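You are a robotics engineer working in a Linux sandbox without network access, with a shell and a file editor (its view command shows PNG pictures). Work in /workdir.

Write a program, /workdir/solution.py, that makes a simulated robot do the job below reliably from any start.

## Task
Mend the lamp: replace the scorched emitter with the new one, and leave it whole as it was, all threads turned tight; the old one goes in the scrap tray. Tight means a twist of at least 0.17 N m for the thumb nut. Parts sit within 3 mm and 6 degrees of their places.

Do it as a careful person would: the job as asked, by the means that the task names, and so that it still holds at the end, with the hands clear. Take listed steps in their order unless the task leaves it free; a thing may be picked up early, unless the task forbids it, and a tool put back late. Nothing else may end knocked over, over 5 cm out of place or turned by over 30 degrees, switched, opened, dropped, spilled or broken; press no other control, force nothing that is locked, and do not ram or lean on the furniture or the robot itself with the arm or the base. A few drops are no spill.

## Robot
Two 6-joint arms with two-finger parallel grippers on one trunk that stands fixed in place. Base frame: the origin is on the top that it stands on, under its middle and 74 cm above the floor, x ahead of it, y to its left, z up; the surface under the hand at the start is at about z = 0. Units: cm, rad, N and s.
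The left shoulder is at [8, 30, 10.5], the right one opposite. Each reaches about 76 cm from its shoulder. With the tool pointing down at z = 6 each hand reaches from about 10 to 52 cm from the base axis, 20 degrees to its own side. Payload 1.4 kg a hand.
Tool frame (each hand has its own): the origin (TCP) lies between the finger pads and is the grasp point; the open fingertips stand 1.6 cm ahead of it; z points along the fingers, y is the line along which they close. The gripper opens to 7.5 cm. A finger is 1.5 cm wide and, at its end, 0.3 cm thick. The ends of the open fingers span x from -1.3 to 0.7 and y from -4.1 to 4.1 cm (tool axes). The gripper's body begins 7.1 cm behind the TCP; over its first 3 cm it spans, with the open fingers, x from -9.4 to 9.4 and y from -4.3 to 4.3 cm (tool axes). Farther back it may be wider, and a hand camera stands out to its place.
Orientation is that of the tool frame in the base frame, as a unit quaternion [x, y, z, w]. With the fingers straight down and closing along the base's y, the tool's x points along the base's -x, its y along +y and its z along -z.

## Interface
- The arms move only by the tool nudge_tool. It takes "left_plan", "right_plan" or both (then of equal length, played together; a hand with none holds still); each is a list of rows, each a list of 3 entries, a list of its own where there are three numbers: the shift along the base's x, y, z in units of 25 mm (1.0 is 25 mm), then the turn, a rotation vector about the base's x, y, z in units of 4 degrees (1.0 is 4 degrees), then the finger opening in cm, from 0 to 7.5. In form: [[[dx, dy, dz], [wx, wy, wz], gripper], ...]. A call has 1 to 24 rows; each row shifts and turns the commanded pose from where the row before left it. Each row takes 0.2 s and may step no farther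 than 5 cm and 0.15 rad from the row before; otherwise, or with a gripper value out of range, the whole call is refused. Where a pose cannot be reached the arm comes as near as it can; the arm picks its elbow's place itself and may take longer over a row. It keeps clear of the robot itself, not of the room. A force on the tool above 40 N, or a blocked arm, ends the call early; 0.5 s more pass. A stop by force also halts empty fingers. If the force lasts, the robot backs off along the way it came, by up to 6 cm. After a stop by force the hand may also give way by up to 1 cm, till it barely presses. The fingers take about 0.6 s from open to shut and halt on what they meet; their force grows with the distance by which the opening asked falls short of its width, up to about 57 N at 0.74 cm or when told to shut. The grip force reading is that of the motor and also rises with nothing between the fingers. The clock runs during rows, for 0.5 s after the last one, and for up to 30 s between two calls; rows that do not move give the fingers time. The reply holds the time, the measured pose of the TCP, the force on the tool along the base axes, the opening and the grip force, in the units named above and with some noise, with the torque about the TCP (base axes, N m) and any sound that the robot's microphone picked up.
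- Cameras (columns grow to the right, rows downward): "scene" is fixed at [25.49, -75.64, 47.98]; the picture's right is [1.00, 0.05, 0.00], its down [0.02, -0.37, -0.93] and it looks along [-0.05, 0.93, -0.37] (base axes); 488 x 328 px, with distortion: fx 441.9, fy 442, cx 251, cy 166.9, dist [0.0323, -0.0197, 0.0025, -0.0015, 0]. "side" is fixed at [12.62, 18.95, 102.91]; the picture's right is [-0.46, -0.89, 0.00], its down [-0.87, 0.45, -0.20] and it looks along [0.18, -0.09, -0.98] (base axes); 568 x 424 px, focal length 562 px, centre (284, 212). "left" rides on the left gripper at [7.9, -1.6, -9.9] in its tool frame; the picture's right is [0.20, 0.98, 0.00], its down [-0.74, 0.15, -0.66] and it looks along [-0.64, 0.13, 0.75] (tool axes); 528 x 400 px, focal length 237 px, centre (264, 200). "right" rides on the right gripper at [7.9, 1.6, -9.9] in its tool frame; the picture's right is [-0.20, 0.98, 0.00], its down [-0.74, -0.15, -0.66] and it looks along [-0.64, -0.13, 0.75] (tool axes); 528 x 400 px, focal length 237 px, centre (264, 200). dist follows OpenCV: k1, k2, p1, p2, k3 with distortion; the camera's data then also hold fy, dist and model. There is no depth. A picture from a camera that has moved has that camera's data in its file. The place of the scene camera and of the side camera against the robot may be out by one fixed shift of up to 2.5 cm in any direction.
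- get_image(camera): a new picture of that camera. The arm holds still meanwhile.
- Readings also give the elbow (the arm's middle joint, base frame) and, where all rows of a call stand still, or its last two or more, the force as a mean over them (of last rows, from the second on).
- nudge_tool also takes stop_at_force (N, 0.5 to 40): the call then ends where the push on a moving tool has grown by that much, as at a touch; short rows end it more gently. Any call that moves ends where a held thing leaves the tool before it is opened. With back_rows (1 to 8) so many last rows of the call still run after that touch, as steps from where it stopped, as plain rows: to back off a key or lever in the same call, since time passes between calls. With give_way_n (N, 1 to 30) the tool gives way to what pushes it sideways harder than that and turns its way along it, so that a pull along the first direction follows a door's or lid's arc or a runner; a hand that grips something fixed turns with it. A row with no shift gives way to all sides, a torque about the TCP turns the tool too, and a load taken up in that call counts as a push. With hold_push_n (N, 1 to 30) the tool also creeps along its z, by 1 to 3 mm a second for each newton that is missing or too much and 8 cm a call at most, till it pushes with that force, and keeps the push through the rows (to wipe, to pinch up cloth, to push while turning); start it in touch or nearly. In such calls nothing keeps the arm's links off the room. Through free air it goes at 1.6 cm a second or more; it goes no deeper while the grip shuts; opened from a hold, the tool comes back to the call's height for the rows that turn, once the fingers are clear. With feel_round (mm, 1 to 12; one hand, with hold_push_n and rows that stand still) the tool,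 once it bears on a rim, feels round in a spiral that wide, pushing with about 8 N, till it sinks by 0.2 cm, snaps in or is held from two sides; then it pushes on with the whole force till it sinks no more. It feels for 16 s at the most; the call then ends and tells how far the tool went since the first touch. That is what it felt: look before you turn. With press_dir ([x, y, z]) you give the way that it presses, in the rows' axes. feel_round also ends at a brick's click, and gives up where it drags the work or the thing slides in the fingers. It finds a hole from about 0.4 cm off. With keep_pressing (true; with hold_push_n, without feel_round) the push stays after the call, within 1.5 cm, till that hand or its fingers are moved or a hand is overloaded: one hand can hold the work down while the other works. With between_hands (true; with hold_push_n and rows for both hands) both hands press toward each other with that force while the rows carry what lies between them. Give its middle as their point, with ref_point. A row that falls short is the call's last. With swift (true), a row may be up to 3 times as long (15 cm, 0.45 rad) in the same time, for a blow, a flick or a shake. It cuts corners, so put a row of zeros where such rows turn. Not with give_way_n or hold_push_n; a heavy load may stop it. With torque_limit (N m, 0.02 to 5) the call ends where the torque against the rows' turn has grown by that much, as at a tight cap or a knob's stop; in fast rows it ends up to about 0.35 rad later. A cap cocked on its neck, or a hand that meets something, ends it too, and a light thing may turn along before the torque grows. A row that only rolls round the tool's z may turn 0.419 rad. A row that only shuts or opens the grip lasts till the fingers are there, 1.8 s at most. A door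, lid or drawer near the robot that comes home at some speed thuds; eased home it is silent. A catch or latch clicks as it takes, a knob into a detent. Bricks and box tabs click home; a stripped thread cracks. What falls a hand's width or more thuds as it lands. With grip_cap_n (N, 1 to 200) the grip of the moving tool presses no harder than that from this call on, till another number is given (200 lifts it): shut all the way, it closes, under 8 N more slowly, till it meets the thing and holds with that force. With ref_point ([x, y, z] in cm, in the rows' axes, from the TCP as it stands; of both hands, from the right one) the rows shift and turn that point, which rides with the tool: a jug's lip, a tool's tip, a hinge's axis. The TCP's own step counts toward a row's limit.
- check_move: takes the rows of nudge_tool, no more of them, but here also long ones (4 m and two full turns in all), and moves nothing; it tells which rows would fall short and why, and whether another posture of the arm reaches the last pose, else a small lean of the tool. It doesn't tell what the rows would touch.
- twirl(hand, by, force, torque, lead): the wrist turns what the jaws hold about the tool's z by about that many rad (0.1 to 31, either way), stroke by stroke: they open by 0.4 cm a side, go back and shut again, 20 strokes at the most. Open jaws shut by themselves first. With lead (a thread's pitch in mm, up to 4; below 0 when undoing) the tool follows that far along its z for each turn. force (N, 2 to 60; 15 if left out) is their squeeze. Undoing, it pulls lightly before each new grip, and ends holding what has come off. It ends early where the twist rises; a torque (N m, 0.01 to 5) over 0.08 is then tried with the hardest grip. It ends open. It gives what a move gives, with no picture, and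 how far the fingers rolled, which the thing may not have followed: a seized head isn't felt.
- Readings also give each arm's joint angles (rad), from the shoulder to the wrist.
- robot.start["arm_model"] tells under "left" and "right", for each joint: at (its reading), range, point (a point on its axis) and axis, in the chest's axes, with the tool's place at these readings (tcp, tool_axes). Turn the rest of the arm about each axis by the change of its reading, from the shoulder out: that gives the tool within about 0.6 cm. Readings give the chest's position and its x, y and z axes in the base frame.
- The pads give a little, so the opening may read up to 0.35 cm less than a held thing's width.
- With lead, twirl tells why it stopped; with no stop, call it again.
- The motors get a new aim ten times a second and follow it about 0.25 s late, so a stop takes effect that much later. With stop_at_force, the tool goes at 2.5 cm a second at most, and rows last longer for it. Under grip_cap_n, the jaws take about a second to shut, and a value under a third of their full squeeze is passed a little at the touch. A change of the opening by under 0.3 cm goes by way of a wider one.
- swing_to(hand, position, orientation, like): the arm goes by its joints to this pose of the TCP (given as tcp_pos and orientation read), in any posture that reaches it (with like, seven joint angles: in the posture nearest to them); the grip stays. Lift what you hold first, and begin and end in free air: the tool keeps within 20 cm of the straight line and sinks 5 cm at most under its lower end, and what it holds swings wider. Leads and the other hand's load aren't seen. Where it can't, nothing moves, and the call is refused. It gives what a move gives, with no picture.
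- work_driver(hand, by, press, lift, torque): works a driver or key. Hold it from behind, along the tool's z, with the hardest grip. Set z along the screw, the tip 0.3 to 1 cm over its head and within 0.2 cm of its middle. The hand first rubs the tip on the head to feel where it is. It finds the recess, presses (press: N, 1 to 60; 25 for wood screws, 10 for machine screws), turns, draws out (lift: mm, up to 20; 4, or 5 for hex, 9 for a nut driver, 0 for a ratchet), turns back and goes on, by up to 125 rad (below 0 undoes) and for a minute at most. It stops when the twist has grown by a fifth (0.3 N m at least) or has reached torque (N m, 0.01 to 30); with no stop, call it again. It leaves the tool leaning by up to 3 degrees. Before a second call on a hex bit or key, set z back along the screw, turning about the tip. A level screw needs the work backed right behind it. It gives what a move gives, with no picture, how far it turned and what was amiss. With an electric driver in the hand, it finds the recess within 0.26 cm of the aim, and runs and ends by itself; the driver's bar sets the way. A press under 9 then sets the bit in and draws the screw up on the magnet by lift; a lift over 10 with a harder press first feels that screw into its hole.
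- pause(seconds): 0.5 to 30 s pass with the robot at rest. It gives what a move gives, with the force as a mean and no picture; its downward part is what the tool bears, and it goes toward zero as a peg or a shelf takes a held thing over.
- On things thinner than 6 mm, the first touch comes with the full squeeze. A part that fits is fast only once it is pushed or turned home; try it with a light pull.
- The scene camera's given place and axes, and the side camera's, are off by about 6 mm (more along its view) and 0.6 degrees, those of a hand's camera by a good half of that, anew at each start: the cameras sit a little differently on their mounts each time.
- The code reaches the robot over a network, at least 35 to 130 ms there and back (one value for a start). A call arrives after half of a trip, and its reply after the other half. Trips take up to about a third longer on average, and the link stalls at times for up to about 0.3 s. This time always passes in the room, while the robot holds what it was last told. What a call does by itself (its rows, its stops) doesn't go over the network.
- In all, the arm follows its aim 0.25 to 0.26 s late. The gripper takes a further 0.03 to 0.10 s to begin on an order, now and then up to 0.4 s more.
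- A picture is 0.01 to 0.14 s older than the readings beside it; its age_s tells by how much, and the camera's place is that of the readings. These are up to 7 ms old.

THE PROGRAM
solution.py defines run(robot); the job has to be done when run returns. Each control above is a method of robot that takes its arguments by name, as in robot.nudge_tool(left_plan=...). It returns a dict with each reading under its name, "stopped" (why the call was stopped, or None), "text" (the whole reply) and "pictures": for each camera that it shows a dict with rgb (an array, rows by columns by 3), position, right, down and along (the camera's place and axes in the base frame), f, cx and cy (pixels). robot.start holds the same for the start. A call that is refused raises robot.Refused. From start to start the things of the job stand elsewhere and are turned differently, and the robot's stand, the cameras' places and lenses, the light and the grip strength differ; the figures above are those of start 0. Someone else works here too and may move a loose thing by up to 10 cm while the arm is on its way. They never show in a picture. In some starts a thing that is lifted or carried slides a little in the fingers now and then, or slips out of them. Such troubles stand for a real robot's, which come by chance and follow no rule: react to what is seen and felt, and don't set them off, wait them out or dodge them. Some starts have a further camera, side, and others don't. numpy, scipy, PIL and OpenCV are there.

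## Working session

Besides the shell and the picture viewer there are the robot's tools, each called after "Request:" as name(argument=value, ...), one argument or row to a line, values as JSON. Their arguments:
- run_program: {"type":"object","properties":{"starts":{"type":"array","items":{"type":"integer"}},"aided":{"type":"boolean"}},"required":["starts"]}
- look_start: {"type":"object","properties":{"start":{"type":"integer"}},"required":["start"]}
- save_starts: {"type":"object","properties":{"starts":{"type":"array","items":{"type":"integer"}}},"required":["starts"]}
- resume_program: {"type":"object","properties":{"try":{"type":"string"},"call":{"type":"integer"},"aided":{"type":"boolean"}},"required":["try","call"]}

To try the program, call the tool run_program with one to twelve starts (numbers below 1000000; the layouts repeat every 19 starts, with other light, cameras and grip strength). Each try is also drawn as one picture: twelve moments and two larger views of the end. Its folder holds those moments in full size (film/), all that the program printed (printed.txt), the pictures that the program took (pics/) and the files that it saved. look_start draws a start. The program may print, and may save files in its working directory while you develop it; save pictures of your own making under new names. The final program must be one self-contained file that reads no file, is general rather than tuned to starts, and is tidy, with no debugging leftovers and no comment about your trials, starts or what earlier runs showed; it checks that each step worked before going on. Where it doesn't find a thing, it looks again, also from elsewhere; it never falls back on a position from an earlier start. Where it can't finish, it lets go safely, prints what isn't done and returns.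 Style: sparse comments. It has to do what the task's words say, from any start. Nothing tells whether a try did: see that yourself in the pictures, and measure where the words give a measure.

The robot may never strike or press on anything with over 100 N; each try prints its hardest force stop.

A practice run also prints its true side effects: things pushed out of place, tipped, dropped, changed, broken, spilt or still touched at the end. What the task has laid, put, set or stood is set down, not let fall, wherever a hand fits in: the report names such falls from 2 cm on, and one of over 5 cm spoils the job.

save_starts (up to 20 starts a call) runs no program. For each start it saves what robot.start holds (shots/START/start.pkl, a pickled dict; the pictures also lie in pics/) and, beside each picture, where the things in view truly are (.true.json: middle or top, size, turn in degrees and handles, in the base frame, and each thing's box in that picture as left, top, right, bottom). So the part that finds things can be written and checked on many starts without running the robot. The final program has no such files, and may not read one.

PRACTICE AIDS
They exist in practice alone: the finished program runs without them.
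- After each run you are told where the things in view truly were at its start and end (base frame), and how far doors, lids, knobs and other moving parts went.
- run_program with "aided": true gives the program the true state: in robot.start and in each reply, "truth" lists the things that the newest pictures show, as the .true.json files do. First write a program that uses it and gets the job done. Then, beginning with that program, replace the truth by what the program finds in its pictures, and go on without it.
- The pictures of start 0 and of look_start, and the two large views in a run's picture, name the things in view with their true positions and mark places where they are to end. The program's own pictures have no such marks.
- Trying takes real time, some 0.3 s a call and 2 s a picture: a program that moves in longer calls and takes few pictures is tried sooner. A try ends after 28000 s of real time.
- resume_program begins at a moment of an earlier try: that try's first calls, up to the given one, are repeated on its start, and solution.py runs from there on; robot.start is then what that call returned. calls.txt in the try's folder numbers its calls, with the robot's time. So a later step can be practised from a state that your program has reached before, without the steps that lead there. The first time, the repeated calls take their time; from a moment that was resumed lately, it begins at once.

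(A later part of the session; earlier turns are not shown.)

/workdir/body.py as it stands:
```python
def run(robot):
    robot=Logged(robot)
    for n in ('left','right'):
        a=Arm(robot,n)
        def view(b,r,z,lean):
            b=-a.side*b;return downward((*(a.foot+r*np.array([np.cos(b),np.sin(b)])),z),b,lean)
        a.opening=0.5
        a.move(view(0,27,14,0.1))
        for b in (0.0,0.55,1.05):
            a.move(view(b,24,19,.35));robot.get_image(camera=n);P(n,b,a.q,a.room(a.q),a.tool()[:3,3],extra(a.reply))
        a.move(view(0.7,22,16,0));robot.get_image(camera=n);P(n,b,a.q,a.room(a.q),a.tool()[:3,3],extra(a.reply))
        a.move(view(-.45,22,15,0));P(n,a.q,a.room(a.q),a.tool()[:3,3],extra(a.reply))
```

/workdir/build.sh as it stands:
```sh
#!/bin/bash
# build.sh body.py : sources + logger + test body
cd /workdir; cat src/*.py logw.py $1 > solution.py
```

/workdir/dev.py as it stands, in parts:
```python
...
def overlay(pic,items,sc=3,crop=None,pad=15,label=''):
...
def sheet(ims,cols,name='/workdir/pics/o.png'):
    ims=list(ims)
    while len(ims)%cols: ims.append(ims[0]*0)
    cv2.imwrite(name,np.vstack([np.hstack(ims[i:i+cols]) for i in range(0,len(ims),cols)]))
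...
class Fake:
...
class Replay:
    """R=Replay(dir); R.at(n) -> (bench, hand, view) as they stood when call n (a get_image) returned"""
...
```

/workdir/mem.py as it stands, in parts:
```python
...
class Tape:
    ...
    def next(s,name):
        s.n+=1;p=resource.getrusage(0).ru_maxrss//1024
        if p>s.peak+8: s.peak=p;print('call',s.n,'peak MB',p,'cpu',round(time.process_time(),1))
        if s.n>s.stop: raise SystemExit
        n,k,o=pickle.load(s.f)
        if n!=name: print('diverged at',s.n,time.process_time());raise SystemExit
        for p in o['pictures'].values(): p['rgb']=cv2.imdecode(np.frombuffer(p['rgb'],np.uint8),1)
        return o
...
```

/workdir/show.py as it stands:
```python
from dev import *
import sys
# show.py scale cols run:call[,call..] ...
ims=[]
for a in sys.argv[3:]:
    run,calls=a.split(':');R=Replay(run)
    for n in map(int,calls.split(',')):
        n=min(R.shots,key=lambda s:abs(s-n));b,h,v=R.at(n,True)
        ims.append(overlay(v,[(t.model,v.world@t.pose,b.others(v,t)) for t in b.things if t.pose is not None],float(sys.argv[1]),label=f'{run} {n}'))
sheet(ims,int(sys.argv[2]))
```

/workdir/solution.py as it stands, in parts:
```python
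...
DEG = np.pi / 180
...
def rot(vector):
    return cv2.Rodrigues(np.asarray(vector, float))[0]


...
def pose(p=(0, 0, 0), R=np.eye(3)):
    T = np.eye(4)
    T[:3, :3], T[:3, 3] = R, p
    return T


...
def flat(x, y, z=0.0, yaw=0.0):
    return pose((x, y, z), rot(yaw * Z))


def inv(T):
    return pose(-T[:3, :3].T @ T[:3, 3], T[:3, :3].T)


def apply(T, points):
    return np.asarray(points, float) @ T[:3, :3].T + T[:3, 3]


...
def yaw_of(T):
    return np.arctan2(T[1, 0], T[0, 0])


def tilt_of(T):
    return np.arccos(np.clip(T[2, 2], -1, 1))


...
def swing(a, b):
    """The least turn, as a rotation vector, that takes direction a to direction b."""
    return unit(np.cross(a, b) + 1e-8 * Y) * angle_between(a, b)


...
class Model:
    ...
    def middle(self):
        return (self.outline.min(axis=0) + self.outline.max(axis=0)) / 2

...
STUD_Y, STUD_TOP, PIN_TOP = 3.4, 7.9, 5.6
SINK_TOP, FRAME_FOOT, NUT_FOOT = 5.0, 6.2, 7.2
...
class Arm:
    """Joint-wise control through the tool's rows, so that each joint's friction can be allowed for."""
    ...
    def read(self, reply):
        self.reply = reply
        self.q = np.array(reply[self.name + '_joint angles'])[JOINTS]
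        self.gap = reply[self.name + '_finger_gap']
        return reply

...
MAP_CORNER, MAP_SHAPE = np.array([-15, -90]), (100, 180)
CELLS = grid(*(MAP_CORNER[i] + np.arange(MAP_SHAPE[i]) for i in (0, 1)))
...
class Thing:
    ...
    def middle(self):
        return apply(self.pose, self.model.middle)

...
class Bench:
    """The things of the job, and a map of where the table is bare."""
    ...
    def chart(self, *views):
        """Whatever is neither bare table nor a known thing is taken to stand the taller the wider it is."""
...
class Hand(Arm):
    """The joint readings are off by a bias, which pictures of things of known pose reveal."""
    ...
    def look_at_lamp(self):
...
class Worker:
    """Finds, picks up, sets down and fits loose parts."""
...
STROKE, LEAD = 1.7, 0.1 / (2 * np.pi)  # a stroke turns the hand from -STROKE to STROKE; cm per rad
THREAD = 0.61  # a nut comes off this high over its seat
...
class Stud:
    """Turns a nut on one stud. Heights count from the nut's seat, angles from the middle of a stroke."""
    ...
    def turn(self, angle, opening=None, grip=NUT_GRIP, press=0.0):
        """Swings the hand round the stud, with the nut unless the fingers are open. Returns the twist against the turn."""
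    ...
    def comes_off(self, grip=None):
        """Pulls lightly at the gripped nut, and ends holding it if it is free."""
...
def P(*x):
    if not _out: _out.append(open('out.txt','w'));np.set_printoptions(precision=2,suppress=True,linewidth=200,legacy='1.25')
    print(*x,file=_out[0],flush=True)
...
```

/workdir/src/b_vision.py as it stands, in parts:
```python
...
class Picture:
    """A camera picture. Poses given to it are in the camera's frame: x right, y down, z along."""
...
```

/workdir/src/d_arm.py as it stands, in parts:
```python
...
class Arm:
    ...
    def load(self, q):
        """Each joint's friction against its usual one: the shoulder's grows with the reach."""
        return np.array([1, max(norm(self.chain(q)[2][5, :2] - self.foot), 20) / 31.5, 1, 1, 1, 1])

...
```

View /workdir/pics/o.png

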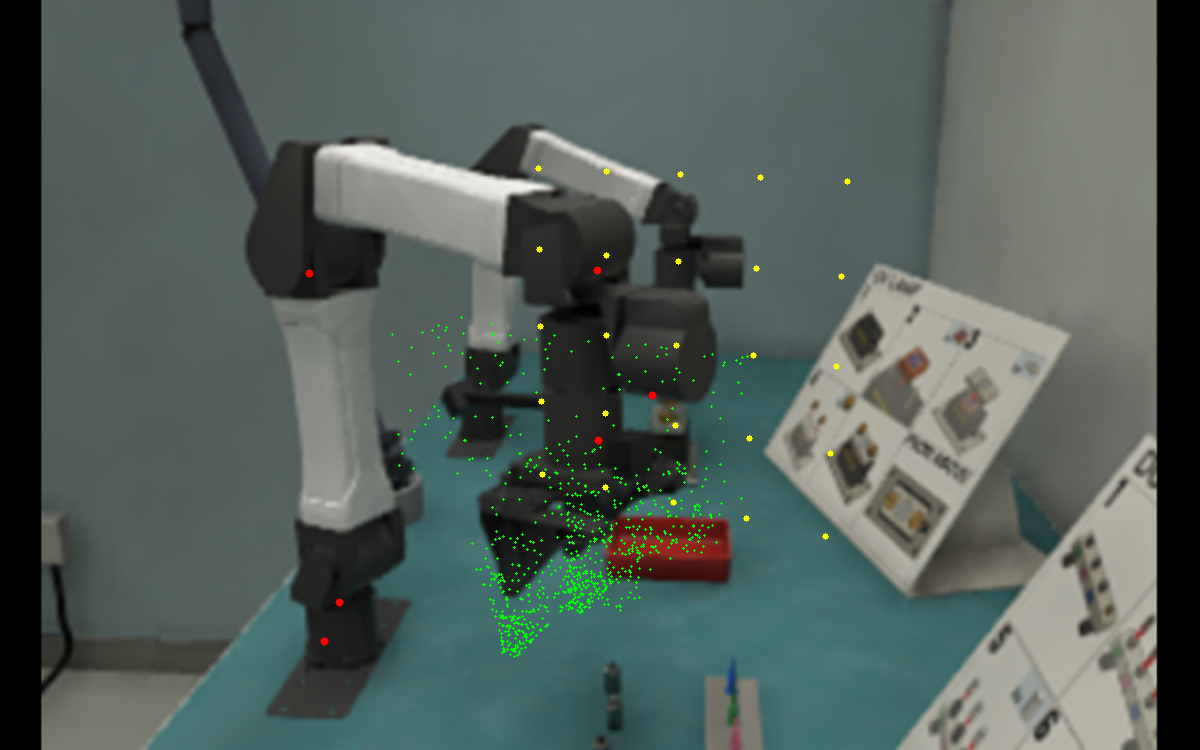

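```bash
cd /workdir && awk '($1>=150 && $1<=256) || ($1>=619 && $1<=649)' runs/028_start219/out.txt | cut -c1-130 | uniq | awk '$3!="judge"{print;next} {if($1!=l && $1>182 && $1<226)print; l=$1}' | head -70; python3 show.py 0.9 3 028_start219:156,183,191,200,640,649
```

```text
153 355 at [-0.15 -0.1  -0.23  0.35 -0.23  0.01]
155 358 closed 3.56 3.6
157 364 SAYS ['stopped in row 11 (right hand): the held thing left the tool; the commanded pose is now the measured one']
158 365 TROUBLE the scorched emitter slipped out
161 371 patch 0
183 431 judge scorched emitter True 0.45 0.91 1.0 9 [ 29.16 -14.81   2.36] 59
183 431 FOUND scorched emitter [ 30.48 -14.26   2.46] -42 122
183 431 grip scorched emitter 1.61 1.4 [ 30.02 -15.22   3.2 ] 0.84 0.78
185 436 judge scorched emitter True 0.36 0.88 0.89 4 [ 29.46 -14.5    1.87] 57
185 436 grip scorched emitter 1.76 1.4 [ 30.08 -14.76   3.55] 0.88 0.49
187 444 judge scorched emitter True 0.67 0.99 0.99 66 [ 28.9  -14.7    2.25] 63
189 446 judge scorched emitter True 0.58 0.99 1.0 51 [ 28.86 -14.77   2.44] 65
189 446 grip scorched emitter 1.86 1.4 [ 29.72 -14.91   3.75] 0.81 0.55
191 454 judge scorched emitter False 0.62 0.46 0.99 53 [ 27.83 -15.32   1.83] 65
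193 461 judge scorched emitter True 0.4 0.74 1.0 14 [ 29.88 -13.89   2.84] 122
195 465 judge scorched emitter False 0.51 0.38 1.0 19 [ 29.98 -14.43   3.21] 115
197 469 judge scorched emitter True 0.54 0.8 0.94 13 [ 30.15 -14.31   2.83] 117
199 474 judge scorched emitter False 0.29 0.57 0.94 -1 [ 30.34 -15.23   1.82] 90
201 482 judge scorched emitter True 0.41 0.74 0.89 13 [ 29.69 -15.12   1.43] 66
203 488 judge scorched emitter False 0.49 0.47 0.9 19 [ 28.74 -15.67   0.31] 69
206 495 judge scorched emitter False 0.31 0.78 0.77 -6 [ 30.63 -14.47   1.79] 109
209 504 judge scorched emitter True 0.45 0.76 0.75 11 [ 28.15 -15.08   1.38] 89
211 511 judge scorched emitter False 0.3 0.08 0.54 -1 [ 28.   -14.84   0.4 ] 86
213 515 judge scorched emitter False 0.26 0.32 0.73 -6 [ 27.98 -13.28   0.9 ] 86
215 520 judge scorched emitter False 0.25 0.01 0.4 -5 [ 28.52 -16.15   0.29] 86
218 527 judge scorched emitter False 0.28 0.67 0.73 -1 [ 28.28 -14.02   1.8 ] 90
220 535 judge scorched emitter True 0.58 0.74 0.98 52 [ 29.03 -14.9    2.52] 63
222 541 judge scorched emitter True 0.53 0.85 1.0 22 [ 29.02 -15.62   3.1 ] 67
225 549 judge scorched emitter False 0.34 0.74 0.84 -1 [ 29.83 -13.02   4.25] 110
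252 626 FOUND scorched emitter [ 30.31 -14.36   2.31] -107 118
252 626 grip scorched emitter 2.0 1.4 [ 29.51 -15.32   3.13] 0.73 0.84
254 632 grip scorched emitter 1.74 0.7 [ 30.19 -14.88   3.44] 0.71 0.37
256 641 grip scorched emitter 1.98 1.4 [ 29.23 -15.4    3.61] 0.71 0.84
619 1602 FOUND scorched emitter [ 30.27 -14.23   2.58] 71 120
619 1602 grip scorched emitter 2.05 1.4 [ 29.5  -15.18   3.36] 0.73 0.84
621 1607 grip scorched emitter 1.68 0.7 [ 30.1  -14.85   3.49] 0.7 0.38
625 1614 grip scorched emitter 1.85 1.4 [ 29.75 -14.97   3.57] 0.73 0.38
627 1618 grip scorched emitter 1.99 1.4 [ 29.28 -15.44   3.56] 0.75 0.82
629 1622 grip scorched emitter 1.73 0.7 [ 30.18 -14.85   3.47] 0.72 0.38
635 1632 at [-0.14 -0.05  0.41  0.61  2.39  0.99]
637 1634 at [ 0.24 -0.05 -0.13  1.36  1.78  1.19]
639 1638 closed 3.99 4.0
644 1650 down -0.53 0.5
645 1652 down -0.61 1.0
649 1659 patch 124
649 1659 STEP fit the new emitter
```

View /workdir/pics/o.png

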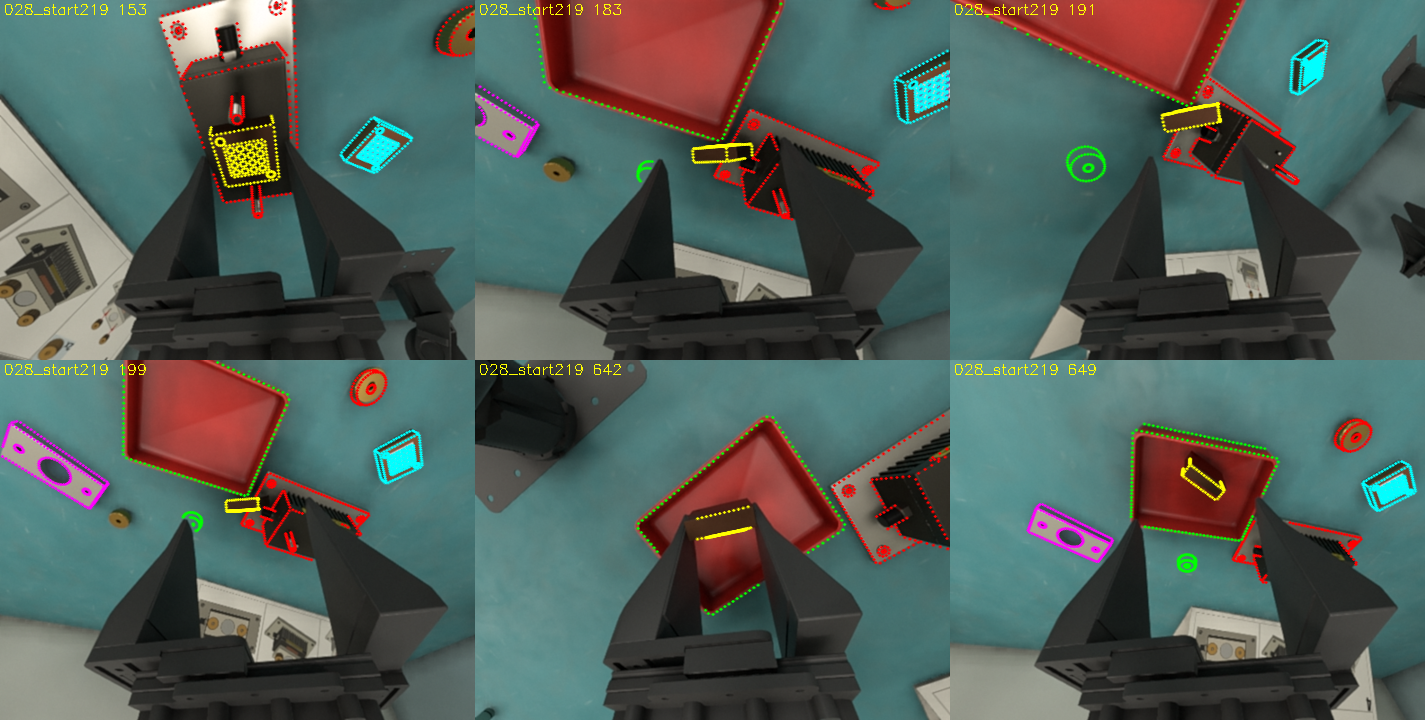

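```bash
cd /workdir && awk '($1>=699 && $1<=790)' runs/028_start219/out.txt | grep -v ' judge \| lamp ' | cut -c1-110 | head -70; echo; awk '($1>=288 && $1<=375)' runs/028_start213/out.txt | grep -v ' judge \| lamp ' | cut -c1-110 | head -60
```

```text
699 1724 seated window frame [-0.05 -0.02  0.01  0.51  0.23 -0.1 ]
699 1724 STEP screw on the first thumb nut
700 1726 grip thumb nut 0.09 1.4 [15.82 -9.06  1.82] 1.25 0.0
706 1734 at [ 0.13 -0.1   0.01  0.   -0.23  0.18]
707 1736 closed 2.24 2.4
709 1738 held [-0.02  0.02  0.22] 0.9
711 1742 miss [ -0.59   0.44   2.07  32.07  49.65 -16.58]
711 1742 TROUBLE the thumb nut slid in the fingers
713 1746 held [ 1.6  -0.41  0.31] 60.4
713 1746 TROUBLE there is no room for the thumb nut
715 1748 held [ 0.77 -0.24  0.26] 60.4
715 1748 aside thumb nut [20. -4.  0.]
717 1753 taken 2 21
718 1757 down 0.39 0.5
727 1778 FOUND thumb nut [20.11 -4.17  0.  ] -129 0
727 1778 grip thumb nut 0.09 1.4 [20.13 -4.08  1.82] 1.28 0.0
733 1787 at [-0.01  0.04 -0.09 -0.07 -0.17 -0.09]
734 1789 closed 2.24 2.4
736 1791 held [-0.06 -0.03  0.34] 1.1
738 1796 miss [-0.12 -0.3   1.1   0.22  0.1  -0.  ]
740 1798 miss [ 0.04 -0.24  0.51 -0.51 -0.41 -0.  ]
742 1801 miss [ 0.16  0.12  0.39 -0.05  0.16  0.  ]
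744 1802 miss [-0.07 -0.    0.35 -0.7   0.69  0.  ]
746 1804 miss [-0.02 -0.06  0.36 -0.56  0.46  0.  ]
748 1807 miss [-0.06  0.    0.36 -0.67  0.62  0.  ]
750 1809 miss [-0.03 -0.05 -0.06  0.15 -1.29  0.  ]
750 1809 caught [0.02 0.03 0.  ] -0.07 1.3
751 1811 turn -1.7 twist 0.37 gap 2.24 [0.7, 4.0, 2.0]
752 1813 pull 1.18 [-1.4, -0.2, -2.3]
753 1813 held [-0.09 -0.03  0.35] 3.6
755 1815 miss [ 0.04 -0.27  1.08 -0.04 -0.75 -0.  ]
757 1818 miss [-0.14 -0.04  0.38 -0.4   0.12  0.  ]
759 1820 miss [-0.01 -0.03  0.39 -0.12 -0.3  -0.  ]
761 1822 miss [-0.02 -0.04 -0.05  0.06 -1.4   0.  ]
761 1822 caught [0.02 0.02 0.  ] -0.06 1.4
762 1824 turn -1.7 twist 0.59 gap 2.21 [1.7, 3.8, 3.9]
763 1826 pull 1.11 [-1.0, -1.9, -2.7]
764 1826 held [-0.15 -0.06  0.29] 5.8
766 1828 miss [-0.19 -0.14  1.17 -0.05 -0.49 -0.  ]
768 1830 miss [-0.02  0.03  0.46 -0.33  0.14  0.  ]
770 1833 miss [-0.03 -0.03 -0.05  0.05 -1.36  0.  ]
770 1833 caught [0.02 0.02 0.  ] -0.07 1.4
771 1835 turn -1.7 twist 0.74 gap 2.24 [2.3, 3.5, 2.9]
772 1837 pull 0.94 [-1.9, -0.8, -3.1]
772 1837 TROUBLE a thumb nut does not take its thread
774 1839 held [-0.12 -0.05  0.34] 9.1
774 1839 aside thumb nut [19. -4.  0.]
776 1843 taken 0 21
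777 1846 down -0.1 0.5
780 1849 grip thumb nut 0.09 1.4 [18.97 -4.22  1.82] 1.28 0.0
784 1856 at [-0.16 -0.06 -0.05  0.01 -0.09  0.05]
785 1858 closed 2.24 2.4
787 1860 held [-0.18  0.16  0.28] 0.7
789 1864 miss [-0.2   0.04  1.1   0.08  0.61 -0.  ]

288 608 held [-0.01 -0.15  0.08] 0.9
290 615 miss [ 0.28 -0.12  1.31 -0.38 -0.96 -0.  ]
292 617 miss [ 0.01 -0.06  0.67 -0.24 -0.39 -0.  ]
294 620 miss [ 0.01 -0.06  0.03  1.46  0.22 -0.  ]
296 623 miss [ 0.   -0.03  0.05  1.88  0.25 -0.  ]
296 623 caught [-0.   -0.04 -0.03] 0.02 1.9
297 625 turn -1.7 twist 0.29 gap 2.3 [14.7, 7.1, 1.6]
298 627 pull 1.07 [-0.7, -0.1, -2.4]
299 627 held [-0.06 -0.06  0.05] 6.6
301 630 miss [ 0.21 -0.13  1.37  0.75 -0.88  0.01]
301 630 TROUBLE the thumb nut slid in the fingers
303 633 held [-0.08 -0.2  -0.06] 8.2
303 633 aside thumb nut [24.  9.  0.]
305 638 taken 0 21
306 641 down 0.05 0.5
309 645 grip thumb nut 0.09 1.4 [24.06  9.17  1.82] -0.75 0.0
317 656 at [ 0.04  0.1   0.15 -0.14  0.01  0.55]
319 659 closed 2.28 2.4
321 661 held [0.07 0.09 0.17] 0.3
323 666 miss [ 0.14 -0.12  1.4   0.21 -1.15  0.  ]
325 669 miss [-0.07 -0.27  0.3  -0.48  0.12  0.  ]
327 672 miss [-0.04 -0.09  0.32 -0.12 -0.31 -0.  ]
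329 676 miss [ 0.04  0.06  0.38  1.22 -0.21  0.  ]
331 678 miss [-0.07 -0.1   0.32  0.3   0.06 -0.  ]
333 680 miss [ 0.05  0.06  0.4   1.18 -0.32  0.  ]
335 683 miss [-0.06 -0.09  0.34  0.59  0.06 -0.  ]
337 686 miss [ 0.03  0.01  0.41  0.62 -0.37  0.  ]
339 689 miss [-0.   -0.06  0.04  0.34 -1.46  0.  ]
339 689 caught [ 0.02 -0.06 -0.04] 0.0 1.5
340 691 turn -1.7 twist 0.58 gap 2.3 [4.9, 0.7, 2.3]
341 693 pull 1.14 [-0.6, -0.3, -1.8]
342 693 held [ 0.13  0.21 -0.02] 4.3
344 696 miss [ 0.17 -0.15  1.09  0.14 -0.94  0.  ]
346 699 miss [ 0.05 -0.25  0.3   0.03 -0.31  0.  ]
348 701 miss [-0.   -0.07  0.33  0.36 -0.66  0.  ]
350 703 miss [ 0.04  0.04  0.35  1.4  -0.21  0.  ]
352 705 miss [ 0.04  0.04  0.36  1.66  0.15 -0.  ]
354 707 miss [-0.05 -0.02  0.03  1.81 -1.28  0.02]
354 707 caught [-0.04 -0.03 -0.03] -0.01 2.2
355 710 turn -1.7 twist 0.81 gap 2.3 [6.8, 0.8, 3.3]
356 711 pull 1.13 [-1.3, 0.7, -1.7]
357 711 held [-0.13 -0.05  0.1 ] 8.7
357 711 aside thumb nut [24. 11.  0.]
359 716 taken 0 21
360 719 down 0.02 0.5
363 722 grip thumb nut 0.09 1.4 [23.97 11.15  1.82] -0.76 0.0
369 731 at [ 0.   -0.01 -0.08  0.2  -0.25  0.53]
370 733 closed 2.26 2.4
372 735 held [-0.07  0.04  0.31] 0.6
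374 740 miss [-0.15 -0.24  1.47 -0.7   0.23  0.  ]
```

```bash
cd /workdir && cat > y32.py <<'E'
import glob,re,sys
for d in sorted(sum((glob.glob(f'runs/{a}*') for a in sys.argv[1:]),[])):
    L=[l.replace('[',' ').replace(']',' ').replace(',',' ').split() for l in open(d+'/out.txt')]
    L=[w for w in L if len(w)>3 and w[2] in('miss','caught','turn','pull','held')]
    for i,w in enumerate(L[:-2]):
        if w[2]=='held': held=w[3:7]
        if w[2]=='caught' and L[i+1][2]=='turn' and L[i+2][2]=='pull':
            m=L[i-1];t=L[i+1];p=L[i+2]
            print(d[5:8],d[-3:],w[0],'OFF ' if float(p[3])>.45 else 'ok  ','held',*held,'miss',*m[3:8],'tilt',w[-1],'tw',t[5],'F',*t[8:11],'pull',p[3])
E
python3 y32.py 027 028; python3 y32.py 026 | awk '{print $17,$19}' | sort -n | tr '\n' ';'
```

```text
027 200 243 ok   held 0.05 -0.03 0.31 0.5 miss 0.02 -0.02 -0.04 0.11 -0.41 tilt 0.4 tw 0.07 F 8.7 2.3 2.9 pull 0.01
027 200 297 ok   held 0.14 -0.16 0.24 0.7 miss 0.01 0.06 0. 0.45 -0.7 tilt 0.8 tw 0.04 F 8.8 0.1 1.1 pull 0.06
027 201 251 ok   held 0.06 -0.19 0.34 0.6 miss 0.02 -0.02 0.05 -0.33 -0.51 tilt 0.6 tw 0.0 F 5.6 -11.7 1.6 pull 0.07
027 201 317 ok   held 0.08 -0.1 0.14 0.2 miss -0.1 0.03 0.17 -0.03 0.25 tilt 0.3 tw 0.06 F 3.8 -7.8 2.1 pull 0.07
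027 202 248 ok   held 0.09 -0.07 0.14 0.6 miss 0.03 -0.02 -0.02 0.74 0.29 tilt 0.8 tw 0.07 F 8.5 3.2 2.8 pull 0.05
027 202 310 ok   held 0.04 -0.04 0.36 0.4 miss 0.09 -0.05 -0.08 0.8 -0.21 tilt 0.8 tw 0.01 F 14.1 -1.0 0.7 pull 0.03
027 203 245 ok   held 0.07 -0.16 0.28 1.2 miss 0.05 -0.05 -0.02 0.42 0.25 tilt 0.5 tw 0.01 F 6.9 -12.1 0.1 pull 0.05
027 203 304 ok   held -0. -0.03 0.3 1.1 miss -0.03 0.03 0.1 1.16 1.06 tilt 1.6 tw -0.01 F 3.6 -11.4 1.9 pull 0.05
027 204 231 ok   held -0.01 -0.05 0.35 0.8 miss 0.04 -0.02 0.05 0.18 -0.62 tilt 0.6 tw 0.03 F 3.9 -11.6 2.4 pull 0.05
027 204 293 ok   held 0.03 -0.12 0.39 0.6 miss 0.01 -0.03 0.03 0.4 -0.11 tilt 0.4 tw 0.01 F 2.9 -12.9 1.6 pull 0.08
027 205 227 ok   held 0.09 -0.22 0.34 1.1 miss 0.01 -0.02 -0.04 0.57 -0.29 tilt 0.6 tw 0.01 F 13.4 -1.0 1.7 pull 0.03
027 205 284 OFF  held 0.03 0.02 0.2 0.2 miss 0.01 -0.02 -0.03 -0.1 -0.71 tilt 0.7 tw 0.53 F -0.3 4.5 3.2 pull 1.13
027 206 238 ok   held 0.2 -0.19 0.3 1.1 miss 0.03 0. -0.05 1.28 0.44 tilt 1.3 tw 0.16 F 9.5 3.5 2.5 pull 0.01
027 206 297 ok   held -0.04 0.05 0.13 0.7 miss -0.04 -0.04 -0.03 0.49 0.87 tilt 1.0 tw 0.17 F 8.8 0.3 1.6 pull 0.03
027 207 260 ok   held 0.08 -0.2 0.27 0.7 miss 0.01 0. 0.09 0.32 -0.1 tilt 0.3 tw -0.02 F 7.2 -11.8 1.5 pull 0.09
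027 207 321 ok   held 0.27 -0.12 0.19 0.5 miss 0.01 -0.02 0.05 0.22 0.35 tilt 0.4 tw 0.09 F 2.7 -1.4 1.9 pull 0.07
027 208 237 ok   held 0.1 -0.08 0.19 0.7 miss 0.03 0. -0.05 0.85 0.13 tilt 0.9 tw 0.05 F 7.8 3.3 2.2 pull -0.01
027 208 305 ok   held 0.02 -0.08 0.11 1.2 miss 0.07 -0.04 -0.06 0.95 0.09 tilt 1.0 tw 0.04 F 13.0 -1.8 0.8 pull 0.08
027 211 269 ok   held 0.07 -0.13 0.38 0.8 miss 0.01 -0.05 -0.06 -0.34 -0.52 tilt 0.6 tw 0.02 F 12.7 0.1 4.3 pull 0.07
027 211 325 ok   held 0.04 -0.1 0.15 0.6 miss 0.01 -0.01 -0.08 0.03 -0.33 tilt 0.3 tw 0.09 F 14.0 -2.6 0.7 pull 0.06
028 213 242 ok   held 0. -0.04 0.18 0.7 miss 0.06 -0.05 0.01 0.94 0.14 tilt 0.9 tw 0.05 F 5.8 -12.1 2.8 pull 0.08
028 213 296 OFF  held -0.01 -0.15 0.08 0.9 miss 0. -0.03 0.05 1.88 0.25 tilt 1.9 tw 0.29 F 14.7 7.1 1.6 pull 1.07
028 213 339 OFF  held 0.07 0.09 0.17 0.3 miss -0. -0.06 0.04 0.34 -1.46 tilt 1.5 tw 0.58 F 4.9 0.7 2.3 pull 1.14
028 213 354 OFF  held 0.13 0.21 -0.02 4.3 miss -0.05 -0.02 0.03 1.81 -1.28 tilt 2.2 tw 0.81 F 6.8 0.8 3.3 pull 1.13
028 213 382 ok   held -0.07 0.04 0.31 0.6 miss -0.08 0.01 -0.02 -0.6 -1.71 tilt 1.8 tw 0.1 F -2.8 3.1 0.6 pull 0.08
028 214 233 ok   held 0.19 -0.08 0.26 0.7 miss -0.01 0.01 0.03 0.38 0.06 tilt 0.4 tw 0.06 F 1.8 2.5 2.0 pull 0.06
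028 214 290 ok   held 0.08 -0.08 0.27 0.8 miss 0.02 0.08 0.05 1.07 -0.43 tilt 1.2 tw 0.12 F 7.8 1.1 2.8 pull 0.03
028 219 750 OFF  held -0.06 -0.03 0.34 1.1 miss -0.03 -0.05 -0.06 0.15 -1.29 tilt 1.3 tw 0.37 F 0.7 4.0 2.0 pull 1.18
028 219 761 OFF  held -0.09 -0.03 0.35 3.6 miss -0.02 -0.04 -0.05 0.06 -1.4 tilt 1.4 tw 0.59 F 1.7 3.8 3.9 pull 1.11
028 219 770 OFF  held -0.15 -0.06 0.29 5.8 miss -0.03 -0.03 -0.05 0.05 -1.36 tilt 1.4 tw 0.74 F 2.3 3.5 2.9 pull 0.94
028 219 797 ok   held -0.18 0.16 0.28 0.7 miss -0.05 0.02 -0.08 -1.03 -0.31 tilt 1.1 tw 0.1 F -1.4 -2.2 -0.2 pull 0.07
028 219 860 ok   held 0.06 -0.14 0.15 0.7 miss 0.06 -0.01 -0.05 1.18 0.28 tilt 1.2 tw 0.01 F 13.7 -1.0 1.1 pull 0.08
028 221 244 ok   held 0.13 -0.13 0.15 0.4 miss 0.03 0.01 -0.02 0.51 0.14 tilt 0.5 tw 0.06 F 8.9 3.3 2.3 pull 0.02
028 221 307 ok   held 0.08 -0.08 0.33 0.6 miss 0.07 -0. -0.06 0.52 -0.1 tilt 0.5 tw 0.08 F 11.4 0.6 1.6 pull 0.09
0.0 0.03;0.1 0.09;0.1 0.11;0.2 0.07;0.2 0.08;0.3 0.06;0.3 0.07;0.3 0.08;0.3 0.08;0.3 0.09;0.3 0.1;0.3 0.1;0.4 0.05;0.4 0.06;0.4 0.08;0.4 0.08;0.4 0.09;0.4 0.12;0.4 0.12;0.5 0.06;0.5 0.06;0.5 0.06;0.5 0.08;0.5 0.08;0.5 0.09;0.6 0.04;0.6 0.06;0.6 0.06;0.6 0.07;0.6 0.09;0.7 0.04;0.7 0.05;0.7 0.07;0.7 0.07;0.8 0.06;0.8 0.08;0.9 0.04;1.0 0.04;1.0 0.08;1.1 0.07;1.2 0.05;1.2 0.06;1.2 0.08;1.2 0.08;1.2 0.09;1.2 0.1;1.2 0.11;1.3 0.06;1.3 0.07;1.3 0.08;1.4 0.05;1.4 0.08;1.5 0.07;1.5 0.08;1.6 0.06;1.6 0.06;1.6 0.11;1.7 0.06;1.7 0.09;1.8 0.06;1.8 0.12;1.9 0.08;1.9 0.09;2.1 0.07;
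```

```bash
cd /workdir && cp -r src src_028 && sed -n '338,342p' runs/028_start213/calls.txt | cut -c1-100; cat > mkstate.py <<'E'
# mkstate.py run call -> state.py (practice only: restores the program's state for resume_program)
from dev import *
import sys,pickle,base64
run,n=sys.argv[1],int(sys.argv[2]);R=Replay(run);name=R.L[R.shots[-1]][1]['camera']
T=Arm(Fake(R.st),name).sent
for nm,k,o in R.L[:n+1]:
    if nm=='swing_to' and k['hand']==name: T=pose(k['position'],Rotation.from_quat(k['orientation']).as_matrix())
    for d,w,g in k.get(name+'_plan',[]): T=pose(T[:3,3]+2.5*np.array(d),rot(np.array(w)*4*DEG)@T[:3,:3])
S=dict(R.L[n+1][2]['state'],sent=T,name=name,start={k:v for k,v in R.st.items() if k not in('pictures','state')},reply=next({k:v for k,v in x[2].items() if k not in('pictures','state')} for x in R.L[n::-1] if name+'_joint angles' in x[2]),
  cam={**R.st['pictures'][name],'rgb':np.zeros((8,8,3),np.uint8)})
open('state.py','w').write('''
import pickle,base64
def restore(robot):
    S=pickle.loads(base64.b64decode(%r));name=S['name'];robot.start={**S['start'],'pictures':{name:S['cam']}}
    b=Bench();Hand.study_fingers=lambda *a:0;h=Hand(robot,name,b);h.read(S['reply']);h.sent=S['sent']
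    for t,(t.pose,t.grip,t.lost) in zip(b.things,S['things']): t.mounted=t in (b.old,b.new,b.frame) and t.pose[2,3]>4.5
    h.mount,h.usual_bias,h.bias,held,h.opening=S['hands'][name];h.held=None if held is None else b.things[held]
    for a in('bare','seen'): setattr(b,a,np.unpackbits(S[a])[:len(CELLS)].reshape(MAP_SHAPE).astype(bool))
    b.chart();return Worker(h)
'''%base64.b64encode(pickle.dumps(S)))
E
python3 mkstate.py 028_start213 339; cat > body_a.py <<'E'

def _run(robot):
    w=restore(robot);hand,b=w.hand,w.bench;nut=hand.held
    y=np.sign(apply(inv(b.lamp.pose),nut.middle())[1])*STUD_Y;P0=nut.pose;nut.pose=b.lamp.pose@flat(0,y,NUT_FOOT)
    s=Stud(w,nut);nut.pose=P0
    s.angle,s.height=yaw_of(inv(s.seat)@P0),THREAD;grip=nut.grip;P('start',s.angle)
    for a in np.linspace(s.angle,-STROKE,11)[1:]:
        s.turn(a,grip=grip,press=0.3);P('torque',hand.reply[hand.name+'_torque'])
        hand.look_at_lamp();T=inv(s.seat)@nut.pose;P('   nut',T[:3,3],swing(Z,T[:3,2])/DEG,'in hand',180-tilt_of(nut.grip)/DEG)
    P(s.comes_off(nut.grip))
E
cat state.py body_a.py > body.py; ./build.sh body.py; sed -i 's/^    h.mount,h.usual_bias,h.bias,held,h.opening=S\[.hands.\]\[name\];h.held=None if held is None else b.things\[held\]/&\n    h.held=h.held or min(b.nuts,key=lambda t:norm(t.middle()-h.tool()[:3,3]))/' solution.py
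```

```text
338 688.6 s nudge_tool
339 688.9 s get_image
340 691.2 s nudge_tool
341 693.0 s nudge_tool
342 693.3 s get_image
```

Request:
resume_program(
  try="028_start213",
  call=339,
)

```text
start 213: the program ran to its end; ended at 706 s after 21 calls; force stops 0; side effects: lamp nut1 is still touched; picture: runs/029_start213/film.png
truly, at the start (base frame, cm): new emitter middle [24.4, 18.5, 0.6], turned 164.0 degrees; window frame middle [33.8, 19.5, 6.7], turned -90.0 degrees; thumb nut middle [33.8, 22.9, 7.9], turned -90.0 degrees; thumb nut middle [33.8, 16.1, 7.9], turned -90.0 degrees; scorched emitter middle [33.8, 19.5, 5.6], turned -90.0 degrees; lamp scrap top [34.8, -9.5, 0.4], turned -90.0 degrees; dosing tip middle [40.8, -35.3, 2.6], turned -90.0 degrees; dosing tip middle [40.8, -39.5, 2.6], turned -90.0 degrees; check valve middle [30.8, -34.5, 1.5], turned -90.0 degrees; tip board middle [40.8, -39.5, 0.9], turned -90.0 degrees; leaflet middle [55.3, 33.4, 13.3], turned -99.0 degrees; check valve middle [31.4, -39.5, 1.5], turned -90.0 degrees; dosing tip middle [40.8, -43.7, 2.6], turned -90.0 degrees; check valve middle [30.8, -44.5, 1.5], turned -90.0 degrees; scrap tray middle [34.8, -9.5, 1.5], turned -90.0 degrees; leaflet middle [62.7, -62.5, 13.3], turned -90.0 degrees
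truly, at the end (base frame, cm): new emitter middle [33.8, 19.5, 5.6], turned 90.0 degrees; window frame middle [33.8, 19.5, 6.7], turned -90.0 degrees; thumb nut middle [33.8, 22.9, 8.0], turned -119.0 degrees; thumb nut middle [33.8, 16.1, 9.7], turned -175.0 degrees; scorched emitter middle [34.7, -9.3, 1.0], turned -79.0 degrees; lamp scrap top [34.8, -9.5, 0.4], turned -90.0 degrees; check valve middle [31.4, -39.5, 1.5], turned -90.0 degrees; check valve middle [30.8, -44.5, 1.5], turned -90.0 degrees; check valve middle [30.8, -34.5, 1.5], turned -90.0 degrees; dosing tip middle [40.8, -39.5, 2.6], turned -90.0 degrees; dosing tip middle [40.8, -43.7, 2.6], turned -90.0 degrees; dosing tip middle [40.8, -35.3, 2.6], turned -90.0 degrees; tip board middle [40.8, -39.5, 0.9], turned -90.0 degrees; leaflet middle [55.3, 33.4, 13.3], turned -99.0 degrees; scrap tray middle [34.8, -9.5, 1.5], turned -90.0 degrees; leaflet middle [62.7, -62.5, 13.3], turned -90.0 degrees
```

```bash
cd /workdir; grep -v ' judge \| lamp ' runs/029_start213/out.txt | cut -c1-120 | paste - - - | cut -c1-200; cat > y33.py <<'E'
from dev import *
import sys
L=load('runs/'+sys.argv[1]);ims=[]
for i,(n,k,o) in enumerate(L):
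    if n=='get_image':
        p=Picture(o['pictures'][k['camera']]);ims.append(overlay(p,[],3,crop=[205,115,325,215],label=str(i)))
sheet(ims[:12],4)
E
python3 y33.py 029_start213
```

```text
start -2.3561944901923457	1 690 turn -2.29 twist 0.47 gap 2.29 [6.0, -1.1, 3.4]	torque [0.15, 0.44, -0.47]
   nut [-0.    0.03  0.66] [-1.77 -0.39  0.  ] in hand 3.232783921498907	3 692 turn -2.22 twist 0.63 gap 2.29 [4.9, -0.5, 3.5]	torque [0.2, 0.15, -0.63]
   nut [-0.    0.04  0.64] [-1.88 -0.48  0.  ] in hand 3.5572228025907293	5 693 turn -2.16 twist 0.51 gap 2.27 [4.3, 0.7, 5.5]	torque [0.12, 0.08, -0.51]
   nut [-0.02  0.04  0.65] [-1.65 -0.2   0.  ] in hand 3.646005591418657	7 695 turn -2.09 twist 0.51 gap 2.26 [4.6, 1.5, 3.1]	torque [0.18, 0.2, -0.51]
   nut [ 0.   -0.01  0.71] [-1.87 -0.56  0.  ] in hand 3.8497037431638716	9 697 turn -2.03 twist 0.6 gap 2.23 [5.9, -0.4, 5.2]	torque [0.25, 0.47, -0.6]
   nut [-0.01  0.05  0.64] [-1.89 -0.76  0.  ] in hand 3.752930276726545	11 698 turn -1.96 twist 0.84 gap 2.23 [6.1, 1.0, 3.1]	torque [0.17, 0.46, -0.84]
   nut [ 0.   -0.04  0.74] [-1.94 -1.07  0.  ] in hand 4.022570018573276	13 700 turn -1.9 twist 0.98 gap 2.26 [5.7, 1.9, 4.1]	torque [0.17, 0.4, -0.98]
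   nut [-0.04  0.03  0.65] [-2.07 -0.46  0.  ] in hand 4.406168419814804	15 701 turn -1.83 twist 0.96 gap 2.27 [7.5, -1.7, 3.4]	torque [0.33, 0.6, -0.96]
   nut [-0.03  0.01  0.68] [-2.15 -0.37  0.  ] in hand 4.9272439296656785	17 702 turn -1.77 twist 0.95 gap 2.28 [6.0, -0.2, 3.9]	torque [0.33, 0.5, -0.95]
   nut [-0.03  0.04  0.64] [-1.78 -0.85  0.  ] in hand 4.520650625991891	19 704 turn -1.7 twist 0.89 gap 2.29 [6.6, 1.4, 2.8]	torque [0.15, 0.53, -0.89]
   nut [-0.01  0.03  0.66] [-1.9  -0.57  0.  ] in hand 4.594118716802342	21 706 pull 1.17 [-0.9, 0.0, -2.5]	True
cpu 3.712022789		
```

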